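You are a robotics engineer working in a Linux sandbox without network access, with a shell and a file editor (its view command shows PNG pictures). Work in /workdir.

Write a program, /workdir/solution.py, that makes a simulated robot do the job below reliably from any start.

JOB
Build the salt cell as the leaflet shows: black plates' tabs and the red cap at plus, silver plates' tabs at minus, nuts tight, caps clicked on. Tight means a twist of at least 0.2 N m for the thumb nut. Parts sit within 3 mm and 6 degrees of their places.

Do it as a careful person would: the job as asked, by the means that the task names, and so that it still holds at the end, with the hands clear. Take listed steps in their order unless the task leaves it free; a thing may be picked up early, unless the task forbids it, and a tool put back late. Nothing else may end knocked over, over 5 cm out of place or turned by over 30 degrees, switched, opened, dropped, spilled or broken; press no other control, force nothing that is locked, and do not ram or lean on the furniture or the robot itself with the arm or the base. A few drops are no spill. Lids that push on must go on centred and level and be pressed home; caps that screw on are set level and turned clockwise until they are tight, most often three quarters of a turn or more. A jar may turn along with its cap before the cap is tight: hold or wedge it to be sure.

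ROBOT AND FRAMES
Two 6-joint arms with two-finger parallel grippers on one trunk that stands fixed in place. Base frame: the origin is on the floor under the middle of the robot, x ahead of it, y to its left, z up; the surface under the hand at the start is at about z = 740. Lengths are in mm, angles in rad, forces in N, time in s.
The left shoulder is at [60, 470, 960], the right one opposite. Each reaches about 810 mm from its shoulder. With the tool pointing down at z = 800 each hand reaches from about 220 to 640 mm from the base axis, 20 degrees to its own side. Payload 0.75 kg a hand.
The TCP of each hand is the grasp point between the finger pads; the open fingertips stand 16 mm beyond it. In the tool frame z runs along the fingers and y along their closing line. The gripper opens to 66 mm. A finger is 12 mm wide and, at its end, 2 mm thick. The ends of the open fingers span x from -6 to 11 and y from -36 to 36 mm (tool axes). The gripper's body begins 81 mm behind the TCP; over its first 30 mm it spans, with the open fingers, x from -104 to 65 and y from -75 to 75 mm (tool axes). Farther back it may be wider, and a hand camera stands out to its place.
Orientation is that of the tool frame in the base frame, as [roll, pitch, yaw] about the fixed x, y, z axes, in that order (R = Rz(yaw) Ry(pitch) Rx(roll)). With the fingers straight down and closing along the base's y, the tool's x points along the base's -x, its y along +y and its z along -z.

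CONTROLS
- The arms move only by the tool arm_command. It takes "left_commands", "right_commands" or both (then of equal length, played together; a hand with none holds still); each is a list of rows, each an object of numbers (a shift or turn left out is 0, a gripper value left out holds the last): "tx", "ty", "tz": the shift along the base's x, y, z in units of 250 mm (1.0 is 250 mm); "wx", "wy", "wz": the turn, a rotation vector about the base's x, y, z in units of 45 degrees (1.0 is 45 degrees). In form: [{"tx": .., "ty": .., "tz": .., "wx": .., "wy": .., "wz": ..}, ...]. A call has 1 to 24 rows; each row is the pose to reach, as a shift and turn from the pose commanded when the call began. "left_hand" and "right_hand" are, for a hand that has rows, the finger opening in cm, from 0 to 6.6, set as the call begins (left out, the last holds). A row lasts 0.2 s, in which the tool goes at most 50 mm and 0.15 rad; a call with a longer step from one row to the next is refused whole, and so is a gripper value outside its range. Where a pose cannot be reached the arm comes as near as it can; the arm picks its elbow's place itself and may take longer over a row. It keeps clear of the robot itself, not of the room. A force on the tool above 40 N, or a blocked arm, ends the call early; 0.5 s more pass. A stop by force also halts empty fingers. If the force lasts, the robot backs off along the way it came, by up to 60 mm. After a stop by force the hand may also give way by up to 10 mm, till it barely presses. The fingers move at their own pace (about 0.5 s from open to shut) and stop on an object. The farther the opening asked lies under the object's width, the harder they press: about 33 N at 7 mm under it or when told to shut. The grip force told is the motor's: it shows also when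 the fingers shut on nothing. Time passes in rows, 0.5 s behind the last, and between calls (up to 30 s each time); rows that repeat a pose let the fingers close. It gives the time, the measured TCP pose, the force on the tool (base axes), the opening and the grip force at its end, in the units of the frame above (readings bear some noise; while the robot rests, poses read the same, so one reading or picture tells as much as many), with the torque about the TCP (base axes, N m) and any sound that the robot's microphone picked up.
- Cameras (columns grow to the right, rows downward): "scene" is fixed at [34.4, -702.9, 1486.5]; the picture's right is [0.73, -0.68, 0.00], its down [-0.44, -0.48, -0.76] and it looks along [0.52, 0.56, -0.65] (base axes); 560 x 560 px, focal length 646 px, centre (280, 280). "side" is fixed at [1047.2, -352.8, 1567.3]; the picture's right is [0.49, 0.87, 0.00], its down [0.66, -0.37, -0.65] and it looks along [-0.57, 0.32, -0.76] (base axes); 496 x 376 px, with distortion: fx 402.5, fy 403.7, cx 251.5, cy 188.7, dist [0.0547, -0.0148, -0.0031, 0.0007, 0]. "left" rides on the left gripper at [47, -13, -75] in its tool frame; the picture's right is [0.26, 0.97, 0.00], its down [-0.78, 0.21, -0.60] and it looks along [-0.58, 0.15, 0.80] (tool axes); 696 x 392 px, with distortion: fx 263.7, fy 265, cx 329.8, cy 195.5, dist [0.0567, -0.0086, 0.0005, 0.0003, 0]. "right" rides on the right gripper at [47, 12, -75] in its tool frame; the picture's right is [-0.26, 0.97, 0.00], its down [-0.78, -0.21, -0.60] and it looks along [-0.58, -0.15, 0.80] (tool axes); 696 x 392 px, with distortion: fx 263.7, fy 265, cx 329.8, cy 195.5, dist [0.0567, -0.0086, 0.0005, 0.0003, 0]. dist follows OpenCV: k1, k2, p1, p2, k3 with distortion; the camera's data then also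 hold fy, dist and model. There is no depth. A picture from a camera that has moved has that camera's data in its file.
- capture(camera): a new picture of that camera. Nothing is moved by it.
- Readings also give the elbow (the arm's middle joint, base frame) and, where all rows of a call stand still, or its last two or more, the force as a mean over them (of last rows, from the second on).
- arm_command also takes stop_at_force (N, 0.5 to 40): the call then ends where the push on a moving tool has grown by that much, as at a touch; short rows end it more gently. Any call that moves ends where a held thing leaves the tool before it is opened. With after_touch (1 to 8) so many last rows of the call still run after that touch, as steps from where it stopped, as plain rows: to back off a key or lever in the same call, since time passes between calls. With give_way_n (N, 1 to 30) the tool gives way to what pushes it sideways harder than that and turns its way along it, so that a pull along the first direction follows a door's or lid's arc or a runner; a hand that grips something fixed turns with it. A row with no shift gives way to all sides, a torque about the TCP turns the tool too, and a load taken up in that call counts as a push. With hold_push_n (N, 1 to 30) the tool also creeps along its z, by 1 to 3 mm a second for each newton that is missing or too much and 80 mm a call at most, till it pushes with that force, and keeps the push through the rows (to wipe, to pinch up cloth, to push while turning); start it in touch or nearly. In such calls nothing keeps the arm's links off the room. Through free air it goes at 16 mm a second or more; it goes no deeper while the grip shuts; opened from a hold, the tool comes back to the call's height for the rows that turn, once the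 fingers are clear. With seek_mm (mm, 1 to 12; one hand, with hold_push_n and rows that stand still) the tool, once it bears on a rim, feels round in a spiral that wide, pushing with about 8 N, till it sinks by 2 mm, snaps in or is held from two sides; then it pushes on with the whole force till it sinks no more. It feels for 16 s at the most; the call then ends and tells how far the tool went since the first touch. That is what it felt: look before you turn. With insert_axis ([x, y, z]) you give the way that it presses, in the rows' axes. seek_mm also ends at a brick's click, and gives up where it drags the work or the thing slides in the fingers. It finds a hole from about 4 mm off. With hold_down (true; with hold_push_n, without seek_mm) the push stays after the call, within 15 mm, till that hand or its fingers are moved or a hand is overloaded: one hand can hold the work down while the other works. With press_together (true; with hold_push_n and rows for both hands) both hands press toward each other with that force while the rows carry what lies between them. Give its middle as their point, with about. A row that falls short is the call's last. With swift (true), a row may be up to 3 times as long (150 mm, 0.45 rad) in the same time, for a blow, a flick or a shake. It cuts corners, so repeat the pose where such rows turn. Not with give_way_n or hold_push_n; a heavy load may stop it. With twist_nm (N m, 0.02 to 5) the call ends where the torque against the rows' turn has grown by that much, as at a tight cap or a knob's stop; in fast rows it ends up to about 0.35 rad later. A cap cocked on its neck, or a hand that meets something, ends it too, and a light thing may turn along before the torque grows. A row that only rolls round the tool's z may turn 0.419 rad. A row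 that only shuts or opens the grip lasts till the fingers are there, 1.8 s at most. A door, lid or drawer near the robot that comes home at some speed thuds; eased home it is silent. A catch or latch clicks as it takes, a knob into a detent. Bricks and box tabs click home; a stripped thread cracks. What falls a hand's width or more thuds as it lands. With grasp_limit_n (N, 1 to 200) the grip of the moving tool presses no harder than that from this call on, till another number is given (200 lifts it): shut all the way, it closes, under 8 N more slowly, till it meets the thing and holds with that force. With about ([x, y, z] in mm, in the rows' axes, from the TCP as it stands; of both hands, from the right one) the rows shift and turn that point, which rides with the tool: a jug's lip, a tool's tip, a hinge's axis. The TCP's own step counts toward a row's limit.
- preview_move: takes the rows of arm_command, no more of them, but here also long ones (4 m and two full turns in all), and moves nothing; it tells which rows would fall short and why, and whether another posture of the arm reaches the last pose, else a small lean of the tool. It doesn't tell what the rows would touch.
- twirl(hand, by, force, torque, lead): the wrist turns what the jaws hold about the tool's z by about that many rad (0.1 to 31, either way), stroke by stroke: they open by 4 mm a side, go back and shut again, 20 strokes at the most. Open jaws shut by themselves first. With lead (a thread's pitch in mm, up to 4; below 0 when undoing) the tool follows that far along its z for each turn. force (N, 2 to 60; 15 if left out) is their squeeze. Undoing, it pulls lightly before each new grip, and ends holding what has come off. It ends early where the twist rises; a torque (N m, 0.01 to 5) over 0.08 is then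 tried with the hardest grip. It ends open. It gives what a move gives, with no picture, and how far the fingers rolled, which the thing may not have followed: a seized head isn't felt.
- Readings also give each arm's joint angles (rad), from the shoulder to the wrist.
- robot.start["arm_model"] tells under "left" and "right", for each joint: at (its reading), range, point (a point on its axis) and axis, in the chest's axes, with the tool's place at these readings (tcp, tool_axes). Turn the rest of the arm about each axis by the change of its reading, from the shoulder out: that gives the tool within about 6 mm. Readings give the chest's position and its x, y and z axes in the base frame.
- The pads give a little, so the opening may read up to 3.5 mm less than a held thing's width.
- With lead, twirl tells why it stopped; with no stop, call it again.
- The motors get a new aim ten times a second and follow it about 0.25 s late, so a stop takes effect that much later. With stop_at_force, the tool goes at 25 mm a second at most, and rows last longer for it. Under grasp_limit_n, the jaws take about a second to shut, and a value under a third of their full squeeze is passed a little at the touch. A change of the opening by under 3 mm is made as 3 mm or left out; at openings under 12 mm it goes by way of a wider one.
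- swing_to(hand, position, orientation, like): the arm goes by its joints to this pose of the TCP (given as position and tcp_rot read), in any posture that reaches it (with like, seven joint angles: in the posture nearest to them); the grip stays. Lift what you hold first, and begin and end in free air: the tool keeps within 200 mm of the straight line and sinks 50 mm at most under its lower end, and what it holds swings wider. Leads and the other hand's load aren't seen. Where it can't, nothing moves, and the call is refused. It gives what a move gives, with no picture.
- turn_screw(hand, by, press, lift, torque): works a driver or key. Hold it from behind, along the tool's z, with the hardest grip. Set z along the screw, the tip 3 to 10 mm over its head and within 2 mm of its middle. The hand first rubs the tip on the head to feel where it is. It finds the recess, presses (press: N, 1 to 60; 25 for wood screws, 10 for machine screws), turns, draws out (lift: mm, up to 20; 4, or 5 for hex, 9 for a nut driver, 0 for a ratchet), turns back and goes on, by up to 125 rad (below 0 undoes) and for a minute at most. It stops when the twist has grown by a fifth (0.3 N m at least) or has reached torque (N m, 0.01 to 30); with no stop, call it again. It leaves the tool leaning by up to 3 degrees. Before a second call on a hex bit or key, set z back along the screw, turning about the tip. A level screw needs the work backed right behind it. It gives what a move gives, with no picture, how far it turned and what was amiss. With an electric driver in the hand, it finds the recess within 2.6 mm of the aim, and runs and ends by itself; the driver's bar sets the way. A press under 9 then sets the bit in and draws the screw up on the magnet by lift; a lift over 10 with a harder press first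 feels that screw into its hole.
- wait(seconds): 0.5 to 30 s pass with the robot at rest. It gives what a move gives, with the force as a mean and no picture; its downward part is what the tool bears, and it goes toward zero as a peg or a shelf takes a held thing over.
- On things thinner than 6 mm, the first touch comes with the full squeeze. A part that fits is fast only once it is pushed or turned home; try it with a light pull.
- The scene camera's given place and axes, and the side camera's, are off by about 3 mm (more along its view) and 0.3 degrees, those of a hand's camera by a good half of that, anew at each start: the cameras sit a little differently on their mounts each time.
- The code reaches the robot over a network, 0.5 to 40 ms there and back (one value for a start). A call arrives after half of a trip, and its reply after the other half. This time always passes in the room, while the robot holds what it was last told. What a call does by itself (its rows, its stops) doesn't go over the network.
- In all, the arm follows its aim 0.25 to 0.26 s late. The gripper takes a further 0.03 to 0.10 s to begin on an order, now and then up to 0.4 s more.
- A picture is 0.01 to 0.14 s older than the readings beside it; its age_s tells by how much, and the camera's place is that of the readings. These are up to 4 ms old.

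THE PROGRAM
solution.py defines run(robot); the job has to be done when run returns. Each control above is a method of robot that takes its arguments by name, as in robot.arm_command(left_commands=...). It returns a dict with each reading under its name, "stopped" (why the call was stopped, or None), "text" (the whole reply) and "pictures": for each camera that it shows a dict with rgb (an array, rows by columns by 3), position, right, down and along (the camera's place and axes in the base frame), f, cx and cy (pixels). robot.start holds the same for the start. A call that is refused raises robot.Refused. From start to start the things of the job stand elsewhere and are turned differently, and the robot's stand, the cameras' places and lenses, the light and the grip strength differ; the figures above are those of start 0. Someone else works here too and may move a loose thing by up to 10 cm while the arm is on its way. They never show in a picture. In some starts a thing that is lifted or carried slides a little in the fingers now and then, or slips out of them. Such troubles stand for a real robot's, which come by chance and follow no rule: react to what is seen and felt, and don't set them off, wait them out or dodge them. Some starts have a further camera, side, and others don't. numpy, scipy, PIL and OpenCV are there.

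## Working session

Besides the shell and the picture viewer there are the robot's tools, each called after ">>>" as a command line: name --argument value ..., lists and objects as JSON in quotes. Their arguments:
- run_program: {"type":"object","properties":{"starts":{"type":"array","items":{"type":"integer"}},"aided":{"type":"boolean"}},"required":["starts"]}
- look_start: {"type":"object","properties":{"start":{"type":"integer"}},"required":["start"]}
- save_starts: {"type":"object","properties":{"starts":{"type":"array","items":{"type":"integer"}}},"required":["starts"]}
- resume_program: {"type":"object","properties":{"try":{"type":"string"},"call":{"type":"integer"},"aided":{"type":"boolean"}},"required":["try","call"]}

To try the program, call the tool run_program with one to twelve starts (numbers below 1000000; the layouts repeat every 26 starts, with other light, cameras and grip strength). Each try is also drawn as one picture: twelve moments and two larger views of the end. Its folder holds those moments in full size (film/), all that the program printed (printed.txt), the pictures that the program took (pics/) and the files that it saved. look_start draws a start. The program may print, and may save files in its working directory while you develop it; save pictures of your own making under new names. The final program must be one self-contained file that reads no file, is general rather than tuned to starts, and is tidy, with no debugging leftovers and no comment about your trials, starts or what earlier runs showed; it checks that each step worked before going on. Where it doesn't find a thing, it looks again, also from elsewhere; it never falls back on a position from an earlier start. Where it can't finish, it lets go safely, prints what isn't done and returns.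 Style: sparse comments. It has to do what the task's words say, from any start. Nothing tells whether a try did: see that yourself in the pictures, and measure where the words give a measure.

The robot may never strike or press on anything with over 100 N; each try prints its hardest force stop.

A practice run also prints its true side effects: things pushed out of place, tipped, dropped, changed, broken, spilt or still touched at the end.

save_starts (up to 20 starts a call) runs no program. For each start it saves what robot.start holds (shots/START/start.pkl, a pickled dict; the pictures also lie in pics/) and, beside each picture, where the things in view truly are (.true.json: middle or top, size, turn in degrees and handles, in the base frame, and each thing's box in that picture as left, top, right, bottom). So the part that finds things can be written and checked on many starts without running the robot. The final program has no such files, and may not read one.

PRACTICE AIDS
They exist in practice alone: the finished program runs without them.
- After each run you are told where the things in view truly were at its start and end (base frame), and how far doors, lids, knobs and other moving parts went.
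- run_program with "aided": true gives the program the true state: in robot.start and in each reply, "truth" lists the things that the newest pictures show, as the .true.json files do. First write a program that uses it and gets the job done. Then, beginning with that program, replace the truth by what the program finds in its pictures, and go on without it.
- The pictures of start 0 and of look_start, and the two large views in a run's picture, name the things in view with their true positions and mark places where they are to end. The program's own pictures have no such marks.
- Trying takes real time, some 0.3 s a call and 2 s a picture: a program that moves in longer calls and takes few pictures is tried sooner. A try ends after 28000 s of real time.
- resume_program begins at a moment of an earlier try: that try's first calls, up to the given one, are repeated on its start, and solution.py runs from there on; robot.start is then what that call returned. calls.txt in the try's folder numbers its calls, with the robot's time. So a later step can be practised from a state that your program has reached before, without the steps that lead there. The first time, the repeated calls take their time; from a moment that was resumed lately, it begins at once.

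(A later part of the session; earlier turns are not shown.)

```bash
cd /workdir/dev; cat src/a_geo.py src/b_shape.py src/c_view.py
```

```text
"""Builds the salt cell with two soft arms, guided by model fits in the hand cameras' pictures.

Lengths are in mm, poses are 4x4 matrices in the base frame, twists are (shift, turn).
"""
from collections import namedtuple
from contextlib import contextmanager, suppress
from functools import cache
from itertools import product

import cv2
import numpy as np
from numpy.linalg import inv, norm
from scipy.spatial.transform import Rotation

TABLE = 740.0
DEG = np.pi / 180
UP = np.array([0.0, 0.0, 1.0])
TWIST_SCALE = np.array([1, 1, 1, 100, 100, 100])  # weighs a turn by what it does 100 mm away


class Trouble(Exception):
    """A step that did not work out."""


class Lost(Trouble):
    """A part is not where it was thought to be."""

    def __init__(self, part, how):
        super().__init__(f'the {part.kind} {how}')
        self.part = part


# ---------------------------------------------------------------- geometry

def rot_x(a):
    c, s = np.cos(a), np.sin(a)
    return np.array([[1, 0, 0], [0, c, -s], [0, s, c]])


def rot_y(a):
    c, s = np.cos(a), np.sin(a)
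    return np.array([[c, 0, s], [0, 1, 0], [-s, 0, c]])


def rot_z(a):
    c, s = np.cos(a), np.sin(a)
    return np.array([[c, -s, 0], [s, c, 0], [0, 0, 1]])


def rot_of(vector):
    return cv2.Rodrigues(np.array(vector, float))[0]


def vector_of(R):
    return Rotation.from_matrix(R).as_rotvec()


def frame(p=(0, 0, 0), R=np.eye(3)):
    T = np.eye(4)
    T[:3, :3], T[:3, 3] = R, p
    return T


def carry(T, points):
    return np.asarray(points, float) @ T[:3, :3].T + T[:3, 3]


def shifted(T, by):
    return frame(T[:3, 3] + by, T[:3, :3])


def twisted(T, twist):
    return frame(T[:3, 3] + twist[:3], rot_of(twist[3:]) @ T[:3, :3])


def twist_between(A, B):
    return np.r_[B[:3, 3] - A[:3, 3], vector_of(B[:3, :3] @ A[:3, :3].T)]


def heading(v):
    return np.arctan2(v[1], v[0])


def wrapped(a, period=2 * np.pi):
    return (a + period / 2) % period - period / 2


def unit(v):
    return v / (norm(v, axis=-1, keepdims=True) + 1e-12)


def spread(shift, turn):
    """Covariance of a twist from standard deviations in mm and degrees."""
    return np.diag(np.r_[np.ones(3) * shift, np.ones(3) * turn * DEG] ** 2 + 1e-12)


# ---------------------------------------------------------------- shapes

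# Red minus green, blue minus green and log brightness, relative to the table's colour; then their spreads.
COLOURS = {
    'wood': (0.22, -0.24, -0.15, 0.09, 0.10, 0.40),
    'teal': (-0.50, 0.17, -0.35, 0.18, 0.10, 0.50),
    'white': (-0.04, 0.06, 0.05, 0.05, 0.07, 0.45),
    'rod': (-0.03, 0.05, 0.10, 0.08, 0.08, 0.30),
    'brass': (0.12, -0.52, -0.35, 0.16, 0.22, 0.50),
    'black': (-0.04, 0.11, -0.90, 0.10, 0.12, 0.40),
    'silver': (-0.08, 0.14, 0.05, 0.04, 0.05, 0.30),
    'blue': (-0.41, 0.53, -0.05, 0.16, 0.18, 0.45),
    'yellow': (0.08, -0.43, 0.00, 0.065, 0.18, 0.40),
    'red': (0.85, 0.02, -0.45, 0.30, 0.12, 0.45),
    'jet': (-0.04, 0.09, -1.30, 0.09, 0.09, 0.30),
}
MATERIALS = list(COLOURS)
PALETTE = np.array([COLOURS[m] for m in MATERIALS])


class Solid:
    """An upright box or cylinder, with upright holes (x, y, radius). Only `edges` are looked for."""

    def __init__(self, material, x, y, z, rounded=False, holes=(), edges='top side'):
        self.material = MATERIALS.index(material)
        self.lo, self.hi = np.array([x, y, z], float).T
        self.rounded, self.holes, self.edges = rounded, holes, edges
        self.middle = (self.lo + self.hi) / 2
        self.radius = (self.hi[0] - self.lo[0]) / 2

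    def hit(self, origin, rays):
        """Distance along each ray to this solid, infinite for a miss."""
        with np.errstate(divide='ignore', invalid='ignore'):
            a, b = (self.lo - origin) / rays, (self.hi - origin) / rays
            near, far = np.minimum(a, b), np.maximum(a, b)
            enter, leave = near.max(1), far.min(1)
            if self.rounded:
                first, last = self._circle(origin, rays, self.middle[:2], self.radius)
                enter, leave = np.maximum(near[:, 2], first), np.minimum(far[:, 2], last)
            for x, y, radius in self.holes:
                first, last = self._circle(origin, rays, (x, y), radius)
                enter = np.where((first < enter) & (enter < last), last, enter)
            return np.where((enter < leave) & (enter > 0), enter, np.inf)

    def distance(self, points):
        """How far each point lies outside this solid; below zero inside it."""
        beyond = abs(points - self.middle) - (self.hi - self.middle)
        if self.rounded:
            beyond = np.stack([norm((points - self.middle)[..., :2], axis=-1) - self.radius, beyond[..., 2]], -1)
        return norm(np.maximum(beyond, 0), axis=-1) + np.minimum(beyond.max(-1), 0)

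    @staticmethod
    def _circle(origin, rays, centre, radius):
        o, d = origin[:2] - centre, rays[:, :2]
        a, b = (d * d).sum(1), d @ o
        root = np.sqrt(b * b - a * (o @ o - radius ** 2))
        return (-b - root) / a, (-b + root) / a

    def outline(self, eye):
        """Rows of point, tangent and a direction that leads off the face, for the edges seen from `eye`."""
        rows = []

        def line(a, b, out):
            count = int(max(2, min(norm(b - a) / 2, 30)))
            for k in (np.arange(count) + 0.5) / count:
                rows.append(np.r_[a + (b - a) * (0.06 + 0.88 * k), unit(b - a), out])

        def circle(x, y, z, radius, sign, count, axial=0):
            for a in np.arange(count) * 2 * np.pi / count:
                c, s = np.cos(a), np.sin(a)
                rows.append([x + radius * c, y + radius * s, z, -s, c, 0, sign * c, sign * s, axial])

        above = eye[2] > self.middle[2]
        z0, z1 = (self.lo[2], self.hi[2]) if above else (self.hi[2], self.lo[2])
        if 'top' in self.edges:
            for x, y, radius in self.holes:
                circle(x, y, z1, radius, -1, 20)
        if self.rounded:
            if 'top' in self.edges:
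                circle(*self.middle[:2], z1, self.radius, 1, int(12 + 3 * self.radius))
            for name, z, axial in (('mouth', self.lo[2], -1), ('crown', self.hi[2], 1)):
                if name in self.edges:
                    circle(*self.middle[:2], z, self.radius, 1, int(12 + 3 * self.radius), axial)
            away = eye[:2] - self.middle[:2]
            if 'side' in self.edges and norm(away) > self.radius:
                for sign in (-1, 1):
                    out = rot_z(heading(away) + sign * np.arccos(self.radius / norm(away)))[:, 0]
                    foot = np.r_[self.middle[:2], 0] + out * self.radius
                    line(foot + z0 * UP, foot + z1 * UP, out)
        else:
            corners = np.array([[x, y, 0] for x, y in zip(
                (self.lo[0], self.hi[0], self.hi[0], self.lo[0]), (self.lo[1], self.lo[1], self.hi[1], self.hi[1]))])
            for a, b in zip(corners, np.roll(corners, -1, 0)):
                out = np.cross(unit(b - a), UP)
                facing = out @ (eye - a) > 0
                if 'top' in self.edges and not (facing and 'foot' in self.edges):
                    line(a + z1 * UP, b + z1 * UP, out)
                elif facing and 'foot' in self.edges:
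                    line(a + z0 * UP, b + z0 * UP, np.sign(z0 - z1) * UP)
        return np.array(rows, float).reshape(-1, 9)


def box(material, x, y, z, **more):
    return Solid(material, x, y, z, **more)


def cylinder(material, x, y, radius, z, **more):
    return Solid(material, (x - radius, x + radius), (y - radius, y + radius), z, rounded=True, **more)


def plate(material, side):
    return [box(material, (-24.9, 24.9), (-65, 64.9), (0, 2), holes=[(0, -40, 3.7), (0, 40, 3.7)], edges='top foot'),
            box(material, sorted((side * 11.2, side * 24.9)), (60, 86.8), (0, 2), edges='top foot')]


def cap(material):
    return [cylinder(material, 0, 0, CAP_RADIUS, (0, 16.2), edges='side mouth'),
            cylinder(material, 0, 0, 7.5, (16.2, 17.5), edges='side'),
            cylinder(material, 0, 0, 6.5, (17.5, 18.8), edges='side'),
            cylinder(material, 0, 0, 5.4, (18.8, CAP_LENGTH), edges='side crown')]


# Each frame stands on the thing's underside. The cell's y leads from between the rods to its head, its x to plus.
SIDES = (-1, 1)
ROD_Y, ROD_TOP, BOSS_TOP = 40, 90, 28
POST_X, POST_Y, POST_TOP, HEAD_TOP = 21, 121, 71, 58
CAP_RADIUS, CAP_LENGTH = 8, 20.1
RACK_TOP, RACK_PITCH = 14, 80
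JIG_BOLTS = [(0, -106, 8), (0, 171, 8)]
SHAPES = {
    'jig': [box('wood', (-59.9, 59.9), (-94.5, 159.8), (0, 8), edges='top foot'),
            box('wood', (-11, 11), (-116.4, 181.7), (0, 8), edges='top foot'),
            box('wood', (-20, 20), (-79, -71), (8, 18), edges=''),
            *[box('wood', sorted((s * 25, s * 33)), (-67, -37), (8, 18), edges='') for s in SIDES],
            *[box('wood', sorted((s * 40, s * 48)), (96, 128), (8, 18), edges='') for s in SIDES]],
    'cell': [box('teal', (-23.9, 23.9), (-70, 95), (8, 19.2), edges='top foot'),
             box('teal', (-38.9, 38.9), (91.4, 133.2), (8, HEAD_TOP), edges='top'),
             *[box('white', sorted((s * 12.8, s * 29.2)), (93.6, 110), (HEAD_TOP, HEAD_TOP + 0.1)) for s in SIDES],
             *[cylinder('brass', s * POST_X, POST_Y, 2.9, (HEAD_TOP, POST_TOP)) for s in SIDES],
             *[cylinder('teal', 0, s * ROD_Y, 9, (19.2, BOSS_TOP), edges='') for s in SIDES],
             *[cylinder('rod', 0, s * ROD_Y, 3.05, (BOSS_TOP, ROD_TOP - 0.8)) for s in SIDES]],
    'black plate': plate('black', 1),
    'silver plate': plate('silver', -1),
    'bar': [box('blue', (-14, 14), (-60, 60), (0, 8), holes=[(0, -40, 3.6), (0, 40, 3.6)], edges='top foot')],
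    'ring': [cylinder('white', 0, 0, 9.0, (0, 8), holes=[(0, 0, 3.5)], edges='top')],
    'nut': [cylinder('yellow', 0, 0, 13, (0, 15), holes=[(0, 0, 3.1)], edges='top')],
    'red cap': cap('red'),
    'black cap': cap('jet'),
    'site': [box('wood', (-42, 42), (-200, 95), (-1, 1), edges='')],
    'rack': [box('wood', (-117, 117), (-56, 56), (0, 5), edges=''),
             *[box('wood', (-117, 117), sorted((s * 48, s * 56)), (0, RACK_TOP - 0.1), edges='') for s in SIDES]],
}

# How many there are, the width between the pads, the opening to come down with, the pinched spot, that spot's height over
# the fingertips, how freely it turns in the grip about its own axes, and the turn (degrees) that leaves it the same.
Part = namedtuple('Part', 'count width opening spot bite play symmetry')
PARTS = {
    'black plate': Part(3, 50, 66, (0, -33, 1), 4.3, (1, 0.5, 0.5), 360),
    'silver plate': Part(2, 50, 66, (0, -33, 1), 4.3, (1, 0.5, 0.5), 360),
    'bar': Part(1, 28, 46, (0, -33, 4), 4.0, (1, 0.5, 0.5), 180),
    'ring': Part(8, 17, 34, (0, 0, 4), 3.7, (0.3, 0.1, 0), 12),
    'nut': Part(2, 24, 42, (0, 0, 9), 5.5, (0.3, 0.1, 0), 12),
    'red cap': Part(1, 16, 34, (0, 0, 11), 5.5, (1, 0.3, 0), 12),
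    'black cap': Part(1, 16, 34, (0, 0, 11), 5.5, (1, 0.3, 0), 12),
}
PLATES, ROUND = ('black plate', 'silver plate'), ('ring', 'nut')
RACKED, SMALL = PLATES + ('bar',), ROUND + ('red cap', 'black cap')


def resting(kind, x, y, yaw, level):
    if 'cap' in kind:
        R = rot_z(yaw) @ rot_x(-np.pi / 2)
        return frame(np.array([x, y, level + CAP_RADIUS]) - R[:, 2] * CAP_LENGTH / 2, R)
    return frame((x, y, level), rot_z(yaw))


def lying(kind, shift, turn):
    """The doubt, in its own axes, about a thing that rests on a level face."""
    if 'cap' in kind:
        return spread([shift, 0.1, shift], [0.1, turn, 0])
    return spread([shift, shift, 0.1], [0.05, 0.05, turn * (kind not in ROUND)])


# ---------------------------------------------------------------- pictures

# One finger in the tool frame, y counted outward from its pad: the tip, the waist and the knuckle.
FINGER_TIP = np.array([[-2.3, 0.2, 16], [7.9, 0.2, 16], [7.5, 2.1, 16], [-2.3, 2.1, 16]])
FINGER_WAIST = np.array([[-17.8, 4.3, -30], [17.2, 4.3, -30], [17.2, 21.2, -30], [-17.8, 21.2, -30]])
FINGER_KNUCKLE = np.array([[17, 2, -30], [20, 22, -32], [25, 42, -48], [29, 2, -48], [29, 42, -62],
                           [-26, 4, -62], [-26, 42, -62], [-18, 4, -30]])
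RIMMED = [MATERIALS.index('white'), MATERIALS.index('yellow')]  # these show a rim even against their own flank


def colour_features(rgb):
    light = rgb.mean(-1) + 0.15
    return np.stack([(rgb[..., 0] - rgb[..., 1]) / light, (rgb[..., 2] - rgb[..., 1]) / light,
                     np.log(np.maximum(light, 0.05) / 1.15)], -1)


def strangeness(features, material):
    """How many spreads a colour lies from a material's."""
    row = PALETTE[MATERIALS.index(material) if isinstance(material, str) else material]
    return norm((features - row[..., :3]) / row[..., 3:], axis=-1)


class View:
    """A picture taken from the pose `camera`. A hand's view also has the camera's mount and the opening."""

    def __init__(self, picture, camera, mount=None, opening=None):
        self.rgb = np.asarray(picture['rgb'], np.float32)
        self.focal = np.array([picture['f'], picture.get('fy', picture['f'])], float)
        self.centre = np.array([picture['cx'], picture['cy']], float)
        self.lens = np.array(picture.get('dist', np.zeros(5)), float)
        self.camera = camera
        self.image = None
        self.free = np.zeros(self.rgb.shape[:2], np.uint8)
        self.free[3:-3, 3:-3] = 1
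        if mount is not None:
            self.mask_fingers(mount, opening)

    def pixels(self, points, camera=None):
        p = carry(inv(self.camera if camera is None else camera), points)
        x, y = np.moveaxis(np.clip(p[..., :2] / np.maximum(p[..., 2:], 1), -1.9, 1.9), -1, 0)
        k1, k2, p1, p2, k3 = self.lens
        r2 = x * x + y * y
        scale = 1 + r2 * (k1 + r2 * (k2 + r2 * k3))
        bent = [x * scale + 2 * p1 * x * y + p2 * (r2 + 2 * x * x), y * scale + p1 * (r2 + 2 * y * y) + 2 * p2 * x * y]
        return np.where(p[..., 2:] > 5, np.stack(bent, -1) * self.focal + self.centre, -99)

    def rays(self, pixels):
        flat = (np.asarray(pixels, float).reshape(-1, 1, 2) - self.centre) / self.focal
        flat = cv2.undistortPoints(flat, np.eye(3), self.lens)[:, 0]
        return unit(np.c_[flat, np.ones(len(flat))] @ self.camera[:3, :3].T)

    def ground(self, pixels, z):
        rays, eye = self.rays(pixels), self.camera[:3, 3]
        return eye + rays * ((z - eye[2]) / np.minimum(rays[:, 2], -1e-3))[:, None]

    def mask_fingers(self, mount, opening):
        for side in SIDES:
            for part in (np.r_[FINGER_TIP, FINGER_WAIST], FINGER_KNUCKLE):
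                points = (part + [0, opening / 2, 0]) * [1, side, 1]
                p = carry(inv(mount), points)
                hull = cv2.convexHull((p[:, :2] / np.maximum(p[:, 2:], 4)).astype(np.float32))[:, 0]
                rim = np.concatenate([np.linspace(a, b, 30) for a, b in zip(hull, np.roll(hull, -1, 0))])
                rim = np.round(self.pixels(np.c_[rim, np.ones(len(rim))] * 50, np.eye(4))).astype(np.int32)
                cv2.fillPoly(self.free, [rim], 0)
                cv2.polylines(self.free, [rim], True, 0, 5)

    @staticmethod
    def sample(image, pixels, interpolation=cv2.INTER_LINEAR):
        flat = np.asarray(pixels, np.float32).reshape(-1, 2)
        grid = np.pad(flat, ((0, -len(flat) % 512 or 512), (0, 0))).reshape(-1, 512, 2)
        values = cv2.remap(image, grid[..., 0].copy(), grid[..., 1].copy(), interpolation)
        return values.reshape(-1, *image.shape[2:])[:len(flat)].reshape(np.shape(pixels)[:-1] + image.shape[2:])

    def visible(self, pixels):
        return self.sample(self.free, pixels, cv2.INTER_NEAREST) > 0

    def covers(self, points, camera=None):
        """Whether each point is in view and near enough for a small part to be told."""
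        camera = self.camera if camera is None else camera
        return self.visible(self.pixels(points, camera)) & (norm(points - camera[:3, 3], axis=-1) < 430)

    def oddness(self, points, material):
        """How many spreads the colour at a good third of these points lies from a material's."""
        pixels = self.pixels(points)
        odd = strangeness(colour_features(self.sample(self.image, pixels)), material)[self.visible(pixels)]
        return np.percentile(odd, 35) if len(odd) else np.inf

    def shows(self, solids, pose):
        spots = np.concatenate([np.linspace(solid.lo, solid.hi, 5) for solid in solids])
        return self.visible(self.pixels(carry(pose, spots))).any()

    def table_colour(self):
        x, y = np.meshgrid(np.arange(270, 720, 6.0), np.arange(-600, 450, 6.0))
        pixels = self.pixels(np.stack([x, y, np.full_like(x, TABLE)], -1).reshape(-1, 3))
        seen = self.sample(self.rgb, pixels[self.visible(pixels)])
        seen = seen[seen.mean(1) > 0.5 * np.percentile(seen.mean(1), 80)]
        tints = seen / seen.mean(1, keepdims=True)
        odd = norm(tints - np.median(tints, 0), axis=1)
        return np.percentile(seen[odd <= np.percentile(odd, 60)], 60, axis=0)

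    def balance(self, white):
        self.image = (self.rgb / white).astype(np.float32)

    def cast(self, bodies, rays):
        """Distance and material of what each ray meets first. A body is a pair of solids and their pose."""
        depth, material = np.full(len(rays), np.inf), np.full(len(rays), -1)
        for solids, pose in bodies:
            origin, local = carry(inv(pose), self.camera[:3, 3]), rays @ pose[:3, :3]
            for solid in solids:
                distance = solid.hit(origin, local)
                nearer = distance < depth
                depth[nearer], material[nearer] = distance[nearer], solid.material
        return depth, material

    def model_edges(self, bodies, masked=True):
        """The bodies' edges that should show: point, pixel, outward normal, pixels per mm, material, body."""
        eye = self.camera[:3, 3]
        rows = [np.zeros((0, 11))]
        for index, (solids, pose) in enumerate(bodies):
            R = pose[:3, :3]
            for solid in solids:
                o = solid.outline(carry(inv(pose), eye))
                rows.append(np.c_[carry(pose, o[:, :3]), o[:, 3:6] @ R.T, o[:, 6:] @ R.T,
                                  np.tile([solid.material, index], (len(o), 1))])
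        rows = np.concatenate(rows)
        rows = rows[self.visible(self.pixels(rows[:, :3])) | (not masked)]
        points, tangents, outward = rows[:, :3], rows[:, 3:6], rows[:, 6:9]
        material, owner = rows[:, 9].astype(int), rows[:, 10].astype(int)
        pixels = self.pixels(points)
        slopes = np.stack([(self.pixels(points + step) - pixels) * 20 for step in np.eye(3) / 20], -1)
        normals = unit(np.einsum('nij,nj->ni', slopes, tangents))[:, ::-1] * [1, -1]
        gain = np.einsum('ni,nij->nj', normals, slopes)
        sign = np.sign((gain * outward).sum(1))[:, None]
        normals, gain = normals * sign, gain * sign
        keep = np.ones(len(rows), bool)
        if len(rows):
            distance = norm(points - eye, axis=1)
            depth, inside = self.cast(bodies, self.rays(pixels - 1.2 * normals))
            behind, outside = self.cast(bodies, self.rays(pixels + 1.2 * normals))
            keep = (inside == material) & (abs(depth - distance) < 4) & (behind > distance - 2.5)
            keep &= (outside != material) | np.isin(material, RIMMED) & (behind < distance + 6)
        return [a[keep] for a in (points, pixels, normals, gain, material, owner)]

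    def picture_edges(self, pixels, normals, material, reach):
        """The three best steps in colour along each normal: their offsets in pixels and their weights."""
        steps = np.arange(-int(reach.max()) - 2.5, int(reach.max()) + 2.6, 0.5)
        line = pixels[:, None] + steps[:, None] * normals[:, None]
        along = (normals[:, ::-1] * [1, -1])[:, None]
        rgb = sum(self.sample(self.image, line + k * along) for k in (-1, 0, 1)) / 3
        free = self.visible(line)
        change = rgb[:, 2:] - rgb[:, :-2]
        change = (change[:, 2:] + 2 * change[:, 1:-1] + change[:, :-2])[:, 2:-2] / 4
        grey = change.mean(-1, keepdims=True)
        size = norm(grey + 2 * (change - grey), axis=-1)
        before, at, after = size[:, :-2], size[:, 1:-1], size[:, 2:]
        offsets = steps[5:-5] + 0.25 * np.clip((after - before) / (2 * at - before - after + 1e-6), -1, 1)
        odd = strangeness(colour_features(rgb), material[:, None])
        inner, outer = odd[:, 1:-9], odd[:, 9:-1]
        weight = (at >= before) & (at > after) & (abs(offsets) < reach[:, None]) & free[:, 1:-9] & free[:, 9:-1]
        weight = weight * at ** 2 / (at ** 2 + 0.07 ** 2) / (1 + (inner / 3) ** 4) / (1 + np.exp(np.clip(2 * (inner - outer), -9, 9)))
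        best = np.argsort(-weight, axis=1)[:, :3]
        return np.take_along_axis(offsets, best, 1), np.take_along_axis(weight, best, 1)

    def fit(self, bodies, basis, guess=0):
        """Lays the bodies' edges on the picture's.

        basis[0] turns standard normal unknowns into the camera's twist, basis[1:] into the bodies'.
        Gives the unknowns, their covariance, and for each body its edges sought and found.
        """
        first = [self.camera] + [pose for _, pose in bodies]
        ones = np.eye(basis.shape[2])
        total, belief, information = np.zeros(len(ones)) + guess, ones, 0 * ones
        sought = found = np.zeros(len(bodies))
        for number in range(3):
            poses = [twisted(pose, twist) for pose, twist in zip(first, basis @ total)]
            self.camera = poses[0]
            points, pixels, normals, gain, material, owner = self.model_edges(
                [(solids, pose) for (solids, _), pose in zip(bodies, poses[1:])])
            if len(points) < 6:
                break
            J = -np.c_[gain, np.cross(points - poses[0][:3, 3], gain)] @ basis[0]
            for index in np.unique(owner):
                own = owner == index
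                J[own] += np.c_[gain[own], np.cross(points[own] - poses[index + 1][:3, 3], gain[own])] @ basis[index + 1]
            scatter = np.sqrt(((J @ belief) * J).sum(1))
            reach = np.clip(2.5 * scatter + 2, 3, 30)
            offsets, weights = self.picture_edges(pixels, normals, material, reach)
            step, information, agreed = agree(J, offsets, weights, total, belief, reach)
            total = total + step
            belief = inv(ones + information / (30 if number == 0 else 1))
            sought, found = np.bincount(owner, minlength=len(bodies)), np.bincount(owner, agreed, len(bodies))
        self.camera = first[0]
        return total, inv(ones + information), sought, found

    def fit_alone(self, solids, pose, doubt, others=()):
        """Fits one body among others that stay. Gives its pose, and its edges sought and found."""
        basis = np.zeros((len(others) + 2, 6, 6))
        basis[1] = np.kron(np.eye(2), pose[:3, :3]) @ np.sqrt(doubt)
        unknowns, _, sought, found = self.fit([(solids, pose), *[(other.solids, other.pose) for other in others]], basis)
        return twisted(pose, basis[1] @ unknowns), sought[0], found[0]


def agree(J, offsets, weights, total, belief, reach):
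    """The step that most edge candidates agree on, the information they give, and each edge's support."""
    def support(steps, width):
        miss = offsets - (steps @ J.T)[..., None]
        return weights * np.exp(-0.5 * (miss / width) ** 2)

    def cost(steps, width):
        return ((total + steps) ** 2).sum(-1) / 2 - np.log(support(steps, width).max(-1) + 0.15).sum(-1) / 3

    starts = np.zeros((1, len(total)))
    if np.percentile(reach, 90) > 6:
        draws = np.random.default_rng(0).standard_normal((300, len(total))) @ np.linalg.cholesky(belief).T
        starts = np.r_[starts, draws[np.argsort(cost(draws, np.maximum(reach / 6, 1)[:, None]))[:4]]]
    results = []
    for step in starts:
        for width in np.geomspace(np.maximum(reach / 4, 1.0), 0.6, 9):
            share = support(step, width[:, None])
            share = share / (share.sum(1, keepdims=True) + 0.08)
            trust = (share * weights).sum(1) / (1.5 * width) ** 2
            target = (share * offsets).sum(1) / (share.sum(1) + 1e-9)
            information = J.T @ (J * trust[:, None])
            step = np.linalg.solve(np.eye(len(total)) + information, J.T @ (trust * target) - total)
        results.append((cost(step, 0.8), step, information))
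    _, step, information = min(results, key=lambda r: r[0])
    return step, information, np.minimum(support(step, 1.0).max(1) * 2.5, 1)
```

```bash
cd /workdir/dev; cat src/d_world.py src/e_arm.py src/e_arm2.py
```

```text
# ---------------------------------------------------------------- what is known of the world

class Thing:
    """A part or a camera. `seat` is its pose on the hand or the cell that carries it, else in the base frame."""

    def __init__(self, kind, seat, carrier=None):
        self.kind, self.seat, self.carrier = kind, seat, carrier
        self.solids = SHAPES.get(kind, [])
        self.low = np.min([solid.lo for solid in self.solids] or [0 * UP], 0)
        self.high = np.max([solid.hi for solid in self.solids] or [0 * UP], 0)
        self.corners = np.stack(np.meshgrid(*zip(self.low, self.high)), -1).reshape(-1, 3)
        self.slots = None
        self.sought, self.match = 0, 0.0

    @property
    def pose(self):
        return self.seat if self.carrier is None else self.carrier.pose @ self.seat

    @property
    def place(self):
        return self.pose[:3, 3]

    def slopes(self, size):
        """Its twist per unit of each of the world's unknowns."""
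        if self.carrier is None:
            H, R = np.zeros((6, size)), np.eye(3)
        else:
            H, R = self.carrier.slopes(size), self.carrier.pose[:3, :3]
            H[:3] += np.cross(H[3:].T, R @ self.seat[:3, 3]).T
        H[:, self.slots] = np.kron(np.eye(2), R)
        return H

    def correct(self, change):
        self.seat = twisted(self.seat, change)


class World:
    """One Kalman filter over the arms' errors, the cameras' mounts and the parts' poses."""

    def __init__(self):
        self.members, self.things = [], []
        self.doubt = np.zeros((0, 0))

    @property
    def cell(self):
        return next((thing for thing in self.things if thing.kind == 'cell'), None)

    def loose(self, kind):
        return [thing for thing in self.things if thing.kind == kind and thing.carrier is None]

    def enrol(self, member, doubt):
        member.slots = slice(len(self.doubt), len(self.doubt) + len(doubt))
        self.doubt = np.pad(self.doubt, (0, len(doubt)))
        self.members.append(member)
        self.reset(member.slots, doubt)
        return member

    def add(self, kind, pose, doubt, carrier=None):
        thing = self.enrol(Thing(kind, pose), doubt)
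        self.put(thing, pose, doubt, carrier)
        self.things.append(thing)
        return thing

    def seeming(self, camera, place):
        """The twist, per unit of each unknown, that a camera's errors put into what it finds on a level face."""
        H, ray = camera.slopes(len(self.doubt)), place - camera.place
        shift = H[:3] + np.cross(H[3:].T, ray).T
        return np.r_[shift - np.outer(ray / ray[2], shift[2]), np.outer(UP, H[5])]

    def discover(self, kind, pose, doubt, camera):
        """Adds a thing whose pose shares the errors of the camera that found it."""
        thing = self.add(kind, pose, doubt)
        link = np.eye(len(self.doubt))
        link[thing.slots] += self.seeming(camera, thing.place)
        self.doubt = link @ self.doubt @ link.T
        return thing

    def reset(self, slots, doubt, kept=0.0):
        self.doubt[slots] *= kept
        self.doubt[:, slots] *= kept
        self.doubt[slots, slots] += doubt

    def put(self, thing, pose, doubt, carrier=None):
        thing.seat, thing.carrier = pose if carrier is None else inv(carrier.pose) @ pose, carrier
        self.blur(thing, doubt, 0.0)

    def blur(self, thing, doubt, kept=1.0):
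        """Adds a doubt that is given in the thing's own axes."""
        turn = np.kron(np.eye(2), thing.seat[:3, :3])
        self.reset(thing.slots, turn @ doubt @ turn.T, kept)

    def observe(self, camera, view, least=0.55, tries=1):
        """Fits the things in view, and learns from it if enough of their edges are found."""
        view.camera = camera.pose
        for thing in self.things:
            thing.sought, thing.match = 0, 0.0
            self.blur(thing, spread([0.03, 0.03, 0], [0, 0, 0.02]))
        seen = [thing for thing in self.things if view.shows(thing.solids, thing.pose)]
        if not seen:
            return False
        root = np.linalg.cholesky(self.doubt + 1e-12 * np.eye(len(self.doubt)))
        basis = np.array([member.slopes(len(root)) for member in (camera, *seen)]) @ root
        _, size, axes = np.linalg.svd((basis * TWIST_SCALE[:, None]).reshape(-1, len(root)), full_matrices=False)
        axes = axes[size > 0.05].T
        for number in range(tries):
            guess = np.random.default_rng(number).standard_normal(axes.shape[1]) * min(number, 1.2)
            unknowns, left, sought, found = view.fit([(thing.solids, thing.pose) for thing in seen], basis @ axes, guess)
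            for thing, count, share in zip(seen, sought, found / np.maximum(sought, 12)):
                thing.sought, thing.match = count, share
            if found.sum() >= max(least * sought.sum(), 15):
                gain = root @ axes
                self.doubt -= gain @ (np.eye(len(left)) - left) @ gain.T
                for member in self.members:
                    member.correct((gain @ unknowns)[member.slots])
                view.camera = camera.pose
                return True
        return False


# ---------------------------------------------------------------- arms

ELBOW = np.array([59.55, 0, 300])
UPPER, FORE, HAND = norm(ELBOW), 300.0, 199.8
CRANK = np.arctan2(ELBOW[0], ELBOW[2])
JOINT_READINGS = [0, 1, 3, 4, 5, 6]
JOINT_SIGNS = {'left': np.array([-1, 1, 1, -1, 1, -1]), 'right': np.ones(6)}
JOINT_LOW = np.array([-3.0, -1.7, 0.44, -2.95, 0.15, -3.02])
JOINT_HIGH = np.array([3.0, 1.195, 3.0, 2.95, 2.15, 3.02])
ROW_KEYS = ('tx', 'ty', 'tz', 'wx', 'wy', 'wz')
ROW_UNITS = np.array([250, 250, 250, 45 * DEG, 45 * DEG, 45 * DEG])


def forward(q):
    """The tool's pose from the shoulder, and its twist per unit of each joint."""
    R0 = rot_z(q[0])
    R1 = R0 @ rot_y(q[1])
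    R2 = R1 @ rot_y(q[2])
    R3 = R2 @ rot_z(q[3])
    R5 = R3 @ rot_y(q[4]) @ rot_z(q[5])
    elbow = R1 @ ELBOW
    wrist = elbow + R2[:, 2] * FORE
    tcp = wrist + R5[:, 2] * HAND
    axes = np.array([UP, R0[:, 1], R0[:, 1], R2[:, 2], R3[:, 1], R5[:, 2]])
    levers = tcp - np.array([0 * UP, 0 * UP, elbow, wrist, wrist, wrist])
    return frame(tcp, R5), np.c_[np.cross(axes, levers), axes].T


def inverse(pose):
    """Joint angles for a pose from the shoulder; out of reach, the arm is stretched toward it."""
    wrist = pose[:3, 3] - pose[:3, 2] * HAND
    bend = np.arccos(np.clip((wrist @ wrist - UPPER ** 2 - FORE ** 2) / (2 * UPPER * FORE), -1, 1))
    lean = np.arctan2(norm(wrist[:2]), wrist[2]) - np.arctan2(FORE * np.sin(bend), UPPER + FORE * np.cos(bend))
    return with_wrist([heading(wrist), lean - CRANK, bend + CRANK], pose[:3, :3])


def with_wrist(q, R):
    """The first three of these joints, and a wrist that gives the tool the axes R."""
    M = (rot_z(q[0]) @ rot_y(q[1] + q[2])).T @ R
    return np.array([*q[:3], np.arctan2(M[1, 2], M[0, 2]), np.arccos(np.clip(M[2, 2], -1, 1)), np.arctan2(M[2, 1], -M[2, 0])])


def reachable(q):
    return bool(np.all((JOINT_LOW < q) & (q < JOINT_HIGH)))


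def loads(q):
    """A measure of the torque that the arm's weight puts on each joint."""
    elbow, wrist = UPPER * np.sin(q[1] + CRANK), FORE * np.sin(q[1] + q[2])
    across = np.cos(q[1] + q[2]) * np.cos(q[3]) * np.sin(q[4]) + np.sin(q[1] + q[2]) * np.cos(q[4])
    roll = -np.sin(q[1] + q[2]) * np.sin(q[3]) * np.sin(q[4])
    pitch = np.sin(q[1] + q[2]) * np.cos(q[3]) * np.cos(q[4]) + np.cos(q[1] + q[2]) * np.sin(q[4])
    return np.array([0, 3 * elbow + 2 * wrist + 100 * across, 2 * wrist + 100 * across, 100 * roll, 100 * pitch, 0]) / 300


def pointing(azimuth, tilt, roll=0.0):
    """Tool axes: fingers down, leaning by `tilt` toward `azimuth`. At a roll of pi the camera is on top."""
    return rot_z(azimuth) @ rot_y(np.pi - tilt) @ rot_z(roll)


def between(A, B, count):
    twist = twist_between(A, B)
    return [twisted(A, twist * (k + 1) / count) for k in range(count)]


def pose_of_camera(picture):
    axes = np.array([picture['right'], picture['down'], picture['along']]).T
    return frame(picture['position'], Rotation.from_matrix(axes).as_matrix())


class Arm:
    """One arm, steered in joint space: its aim leads each joint by that joint's sag and friction."""

    SAG = np.array([0, -6.4, -2.7, -23, -20, 0]) * 1e-3
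    FRICTION = np.array([2.7, 7, 6.5, 4.7, 4.7, 4.2]) * 1e-3
    FRICTION_PER_LOAD = np.array([0, 3.8, 0, 0, 0, 0]) * 1e-3
    STIFFNESS = np.array([43, 265, 227, 78, 37, 10.4]) * 1e3  # N mm per rad
    SLACK = np.array([0.5, 0.7, 0.7, 0.3, 0.3, 0.3]) * 1e-3
    # Errors of the readings: joint offsets, give under load, the shoulder's twist, and a passing twist of the tool.
    OFFSETS, GIVE, STAND, PASSING = slice(0, 6), slice(6, 12), slice(12, 18), slice(18, 24)
    ERROR_SIZES = np.r_[np.array([10, 10, 10, 40, 45, 50, 0, 1.5, 3, 6, 6, 0]) * 1e-3,
                        8, 6, 3, 0.005, 0.005, 0.002, 0.3, 0.3, 0.3, 0.0012, 0.0012, 0.0012]

    def __init__(self, robot, world, side):
        self.robot, self.world, self.side = robot, world, side
        start = robot.start
        self.shoulder = np.add(start['chest position'], start['arm_model'][side]['point'][1])
        self.errors = np.zeros(24)
        self.slots = None
        world.enrol(self, np.diag(self.ERROR_SIZES ** 2))
        self.reply, self.q = start, self.joints(start)
        self.way, self.unsure = np.zeros(6), 0.9  # how the joints last turned, and how much of a miss to put down to the aim
        self.aim = self.aim_for(self.q, self.way)
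        self.pose = self.tool(self.q)
        mount = inv(shifted(forward(self.q)[0], self.shoulder)) @ pose_of_camera(start['pictures'][side])
        self.camera = world.enrol(Thing(side, mount, self), spread(1.7, 0.2))
        self.sample_view = View(start['pictures'][side], self.camera.pose, mount, 66)
        self.whites, self.heard = [], ''

    def joints(self, reply):
        """The joint readings, which are coarse, refined by the pose that is read beside them."""
        q = np.array(reply[self.side + '_joint angles'])[JOINT_READINGS] * JOINT_SIGNS[self.side]
        R = Rotation.from_euler('xyz', reply[self.side + '_tcp_rot']).as_matrix()
        T, J = forward(q)
        weight = np.array([0.007, 0.007, 0.007, 1, 1, 1])
        miss = twist_between(T, frame(reply[self.side + '_position'] - self.shoulder, R))
        return q + np.linalg.lstsq(np.r_[J * weight[:, None], np.eye(6)], np.r_[miss * weight, np.zeros(6)])[0]

    @property
    def opening(self):
        return self.reply[self.side + '_gripper_width']

    def tool(self, q):
        """Where the tool truly is at these joint readings."""
        e = self.errors
        T = forward(q + e[self.OFFSETS] + e[self.GIVE] * loads(q))[0]
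        return twisted(twisted(frame(self.shoulder), e[self.STAND]) @ T, e[self.PASSING])

    def solve(self, pose):
        """The joint readings at which the tool truly has this pose."""
        e = self.errors
        q = inverse(inv(twisted(frame(self.shoulder), e[self.STAND])) @ twisted(pose, -e[self.PASSING]))
        q = q - e[self.OFFSETS]
        return q - e[self.GIVE] * loads(q - e[self.GIVE] * loads(q))

    def slopes(self, size):
        T, J = forward(self.q + self.errors[self.OFFSETS])
        stand = np.eye(6)
        stand[:3, 3:] = np.cross(np.eye(3), T[:3, 3]).T
        H = np.zeros((6, size))
        H[:, self.slots] = np.c_[J, J * loads(self.q), stand, np.eye(6)]
        return H

    def correct(self, change):
        self.errors += change
        self.pose = self.tool(self.q)

    def aim_for(self, q, way):
        load = loads(q)
        return q + self.SAG * load + way * (self.FRICTION + self.FRICTION_PER_LOAD * abs(load))

    def send(self, aims, opening=None, **options):
        """Plays joint aims as rows. Tells why the robot stopped, if it did."""
        rows = []
        for before, aim in zip([self.aim] + aims, aims):
            step = twist_between(forward(before)[0], forward(aim)[0])
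            rows += list(np.linspace(before, aim, int(max(norm(step[:3]) / 47, norm(step[3:]) / 0.14)) + 2)[1:])
        if opening is not None:
            options[self.side + '_hand'] = float(np.clip(opening, 0, 66)) / 10
        for first in range(0, len(rows), 24):
            start = forward(self.aim)[0]
            commands = [dict(zip(ROW_KEYS, (twist_between(start, forward(aim)[0]) / ROW_UNITS).tolist()))
                        for aim in rows[first:first + 24]]
            try:
                self.reply = self.robot.arm_command(**{self.side + '_commands': commands}, **options)
            except self.robot.Refused as refusal:
                self.arrive()
                raise Trouble(str(refusal)) from refusal
            self.heard += self.reply.get('heard', '')
            self.aim = rows[first:first + 24][-1]
            stopped = self.reply['stopped'] or next((key for key in self.reply if 'out of reach' in key), None)
            if stopped:
                return stopped
        return None

    def follow(self, path, opening=None, pause=0, touch=False, **options):
        """Leads the joints along a path, after `pause` rows for the fingers. Without a touch it learns from its miss."""
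        aims, q, way = [self.aim] * pause, self.q, self.way
        for number, target in enumerate(path):
            moves = ((target - q) * way > 0) | (abs(target - q) > self.SLACK)
            way = np.where(moves, np.sign(target - q), way)
            if number == 0 and (way != self.way).any():
                aims.append(self.aim_for(q, way))
            q = np.where(moves, target, q)
            aims.append(self.aim_for(q, way))
        stopped = self.send(aims + aims[-1:], opening, **options)
        self.way = way
        self.arrive(stopped)
        if len(path) and not (stopped or touch):
            miss = norm(forward(q)[1] @ (self.q - q) * TWIST_SCALE)
            self.aim = self.aim + (self.q - q) * max(self.unsure, 0.2 if miss < 7 else 0.7)
            self.unsure /= 1 + self.unsure
        return stopped

    def arrive(self, stopped=None):
        q = self.joints(self.reply)
        if stopped:
            self.aim, self.way, self.unsure = q, np.zeros(6), 0.9
        kept = np.exp(-norm(q - self.q) / 0.25)
        J = forward(q)[1] * np.minimum(0.4 * abs(q - self.q) + 1e-4, 0.2e-3)
        passing = slice(self.slots.start + self.PASSING.start, self.slots.stop)
        self.world.reset(passing, (1 - kept ** 2) * np.diag(self.ERROR_SIZES[self.PASSING] ** 2) + J @ J.T, kept)
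        self.errors[self.PASSING] *= kept
        self.q, self.pose = q, self.tool(q)

    def line(self, start, end, step=25.0):
        twist = twist_between(start, end)
        count = int(max(norm(twist[:3]), 250 * norm(twist[3:])) / step) + 1
        return [self.solve(pose) for pose in between(start, end, count)]

    def capture(self):
        picture = self.robot.capture(camera=self.side)['pictures'][self.side]
        view = View(picture, self.camera.pose, self.camera.seat, self.opening)
        if len(self.whites) < 3:
            self.whites.append(view.table_colour())
        view.balance(np.mean(self.whites, 0))
        return view


# ---------------------------------------------------------------- moving clear of things

def shell(x, y, z, step):
    """Points on the faces of a box."""
    grid = np.stack(np.meshgrid(*[np.linspace(a, b, int((b - a) / step) + 2) for a, b in (x, y, z)], indexing='ij'), -1)
    skin = np.ones(grid.shape[:3], bool)
    skin[1:-1, 1:-1, 1:-1] = False
    return grid[skin]


HOUSING = np.concatenate([shell((-22, 22), (-74, 74), (-98, -72), 8), shell((-105, -30), (-23, 23), (-138, -90), 10),
                          shell((30, 63), (3, 21), (-92, -70), 9), shell((-30, 30), (-22, 22), (-140, -92), 10),
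                          shell((-30, 30), (-32, 32), (-215, -140), 12)])
FINGER = np.concatenate([*np.linspace(FINGER_TIP, FINGER_WAIST, 11),
                         shell((-22, 22), (4, 25), (-48, -30), 8), shell((-29, 29), (2, 28), (-72, -48), 9)])
PLINTH = box('jet', (-300, 172), (-800, 800), (TABLE, 845))
LEAFLET_BEHIND, LEAFLET_SIDE, LEAFLET_LEAN = 125, 330, 0.25  # the room behind the cell that is left to the leaflet
HOVER = 32
HOME = (0, -0.1, 2.1, 0, 1.0)
Vantage = namedtuple('Vantage', 'cost hand pose')


def cost_of(choice):
    return choice.cost


class Hand(Arm):
    """An arm that plans its way among the known things."""

    def __init__(self, robot, world, side):
        super().__init__(robot, world, side)
        self.shunned = []

    @contextmanager
    def trying(self, pose):
        """A tool pose at which a trouble comes up is shunned from then on."""
        self.shunned.append(pose)
        yield
        self.shunned.pop()

    def dislike(self, pose):
        return sum(4 for shunned in self.shunned if norm((pose - shunned)[:3] * [100, 100, 100, 1]) < 25)

    @property
    def load(self):
        return next((thing for thing in self.world.things if thing.carrier is self), None)

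    def outer_points(self, poses, opening, load=None):
        """Points on the hand, and on a load, for each tool pose."""
        parts = [HOUSING * [1, -np.sign(self.shoulder[1]), 1]]
        parts += [(FINGER + [0, opening / 2, 0]) * [1, side, 1] for side in SIDES]
        if load is not None:
            parts += [carry(load.seat, shell(*zip(solid.lo, solid.hi), 9)) for solid in load.solids]
        poses = np.asarray(poses)
        return np.concatenate(parts) @ poses[:, :3, :3].transpose(0, 2, 1) + poses[:, None, :3, 3]

    def room(self, poses, opening, load=None, spare=()):
        """For each tool pose, the gap between the hand and the nearest thing, up to 25 mm."""
        points = self.outer_points(poses, opening, load)
        gaps = np.minimum(points[..., 2] - TABLE, PLINTH.distance(points))
        gaps[:, len(HOUSING):] += 10 * (load is None)  # fingers may come down to the table
        lowest, highest = points.min((0, 1)), points.max((0, 1))
        for thing in self.world.things:
            if not isinstance(thing.carrier, Arm) and thing not in spare:
                corners = carry(thing.pose, thing.corners)
                low, high = corners.min(0) - 28, corners.max(0) + 28
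                if np.all((low < highest) & (high > lowest)):
                    near = np.all((points > low) & (points < high), -1)
                    local = carry(inv(thing.pose), points[near])
                    gaps[near] = np.min([gaps[near]] + [solid.distance(local) for solid in thing.solids], 0)
        gaps[:, :len(HOUSING)] -= 3
        return np.minimum(gaps.min(1), 25)

    def strain(self, pose):
        """How awkward a tool pose is for the joints; infinite where they cannot take it."""
        q = self.solve(pose)
        over = [(1.2 - q[2]) / 0.2, (0.58 - q[4]) / 0.1, (abs(q[3]) - 2.0) / 0.4, (abs(q[5]) - 2.6) / 0.15, (q[1] - 1.0) / 0.1]
        return np.sum(np.maximum(over, 0) ** 2) if reachable(q) else np.inf

    def ascent(self, pose, height, pull):
        """Joint path from a pose: straight up at first, then on to a height, drawn in toward the shoulder."""
        inward = unit((self.shoulder - pose[:3, 3]) * [1, 1, 0])
        rise = max(height - pose[2, 3], 0)
        knee = shifted(pose, min(rise, 25) * UP)
        for more in range(0, 100, 5):
            top = shifted(pose, rise * UP + (pull + more) * inward)
            if self.solve(top)[2] > 0.7:
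                break
        return [self.solve(pose)] + self.line(pose, knee, 30)[:bool(rise)] + self.line(knee, top, 40)[:9 * (rise > 25 or pull + more > 0)]

    def crossings(self, a, b):
        """Joint paths from a to b. Those that keep a load level come first."""
        A, B = forward(a)[0], forward(b)[0]
        shift = norm((A - B)[:3, 3])
        if self.load:
            change = B[:3, :3] @ A[:3, :3].T
            yaw = np.arctan2(change[1, 0] - change[0, 1], change[0, 0] + change[1, 1])
            rest = vector_of(rot_z(-yaw) @ change)
            for turn in (yaw, yaw - np.copysign(2 * np.pi, yaw)):
                shares = np.linspace(0, 1, int(max(shift / 38, np.hypot(turn, norm(rest)) / 0.13)) + 2)
                yield [with_wrist(a + (b - a) * k, rot_z(turn * k) @ rot_of(rest * k) @ A[:3, :3]) for k in shares]
        yield list(np.linspace(a, b, int(max(shift / 42, abs(b - a).max() / 0.13)) + 2))

    def passes(self, path, opening, gap):
        path = np.array(path)
        if not reachable(path[1:-1]) or len(path) > 1 and abs(np.diff(path, axis=0)).max() > 0.6:
            return False
        poses = [self.tool(q) for q in np.r_[path, (path[1:] + path[:-1]) / 2]]
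        return self.room(poses, opening, self.load).min() >= gap

    def nears_leaflet(self, poses, opening, load=None):
        cell = self.world.cell
        if cell is None:
            return False
        x, y, z = (self.outer_points(poses, opening, load) - cell.place).T
        return np.any((abs(y) < LEAFLET_SIDE) & (x > LEAFLET_BEHIND + LEAFLET_LEAN * z))

    def route(self, goal, opening):
        """Joint path up, across and down to a pose, or None."""
        needed = np.minimum(self.room([self.pose, goal], opening, self.load) - 1.5, 6)
        for choice in range(3):
            for pull, height in [(pull, height) for pull in (0, 60, 130) for height in (0, 800, 835, 870, 910, 960)]:
                up, down = self.ascent(self.pose, height, pull), self.ascent(goal, height, pull)
                for across in list(self.crossings(up[-1], down[-1]))[choice:choice + 1]:
                    if (self.passes(across, opening, 16 if len(across) > 2 else min(needed))
                            and not self.nears_leaflet([self.tool(q) for q in across], opening, self.load)
                            and self.passes(up, opening, needed[0]) and self.passes(down, opening, needed[1])):
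                        return up[1:] + across[1:] + down[-2::-1]
        return None

    def move(self, path, opening=None, **options):
        """Follows a path and notices a load that is gone."""
        stopped = self.follow(path, opening, **options)
        load = self.load
        if load and opening is None and (self.opening < PARTS[load.kind].width - 7 or 'left the tool' in (stopped or '')):
            raise Lost(load, 'slipped out of the fingers')
        return stopped

    def go(self, pose, step=25.0, **options):
        path = self.line(self.pose, pose, step)
        if not reachable(np.array(path[-1])):
            raise Trouble('out of reach')
        return self.move(path, **options)

    def travel(self, goal, opening=None):
        for _ in range(3):
            path = self.route(goal, max(self.opening, opening or 0)) if reachable(self.solve(goal)) else None
            if path is None:
                raise Trouble('no clear way')
            if not self.move(path, opening):
                return
        raise Trouble('the arm is held up')

    def park(self):
        q = np.r_[HOME, self.q[5]]
        if abs(q - self.q).max() > 0.1:
            self.travel(self.tool(q))

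    def vantage(self, spot, roll, distance=300):
        """The cost and the pose of looking down on a spot as steeply as the arm allows."""
        options = []
        for tilt, more in product(range(0, 56, 7), (1, 1.3)):
            R = pointing(heading(spot - self.shoulder), tilt * DEG, roll)
            ray = R @ rot_y(-20 * DEG) @ UP
            pose = frame(spot - ray * distance * more - R @ self.camera.seat[:3, 3], R)
            cost = self.strain(pose) + 8 * ray[:2] @ ray[:2] + 5 * (more - 1)
            if cost < np.inf and (pose[2, 3] < TABLE + distance * 0.45 or pose[0, 3] < PLINTH.hi[0] + 50
                                  or self.nears_leaflet([pose], 66)):
                cost = np.inf
            options.append(Vantage(cost, self, pose))
        return min(options, key=cost_of)

    def grip(self, opening):
        self.follow([], opening, pause=2)

    def look(self):
        """Takes a picture and learns from it. A load that has slid in the fingers is sought more widely."""
        view, load = self.capture(), self.load
        if load:
            self.world.blur(load, spread(0.25, np.multiply(0.4, PARTS[load.kind].play)))
        self.world.observe(self.camera, view)
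        if load and load.match < 0.6:
            pose, sought, found = view.fit_alone(load.solids, load.pose, spread(3, np.multiply(5, PARTS[load.kind].play)))
            LOG('wide', load.kind, round(load.match, 2), round(found / max(sought, 12), 2), carry(inv(load.pose), pose[:3, 3]))
            if found / max(sought, 12) > max(load.match + 0.2, 0.6):
                self.world.put(load, pose, spread(1, np.multiply(1.5, PARTS[load.kind].play)), self)
                self.world.observe(self.camera, view)
        return view
```

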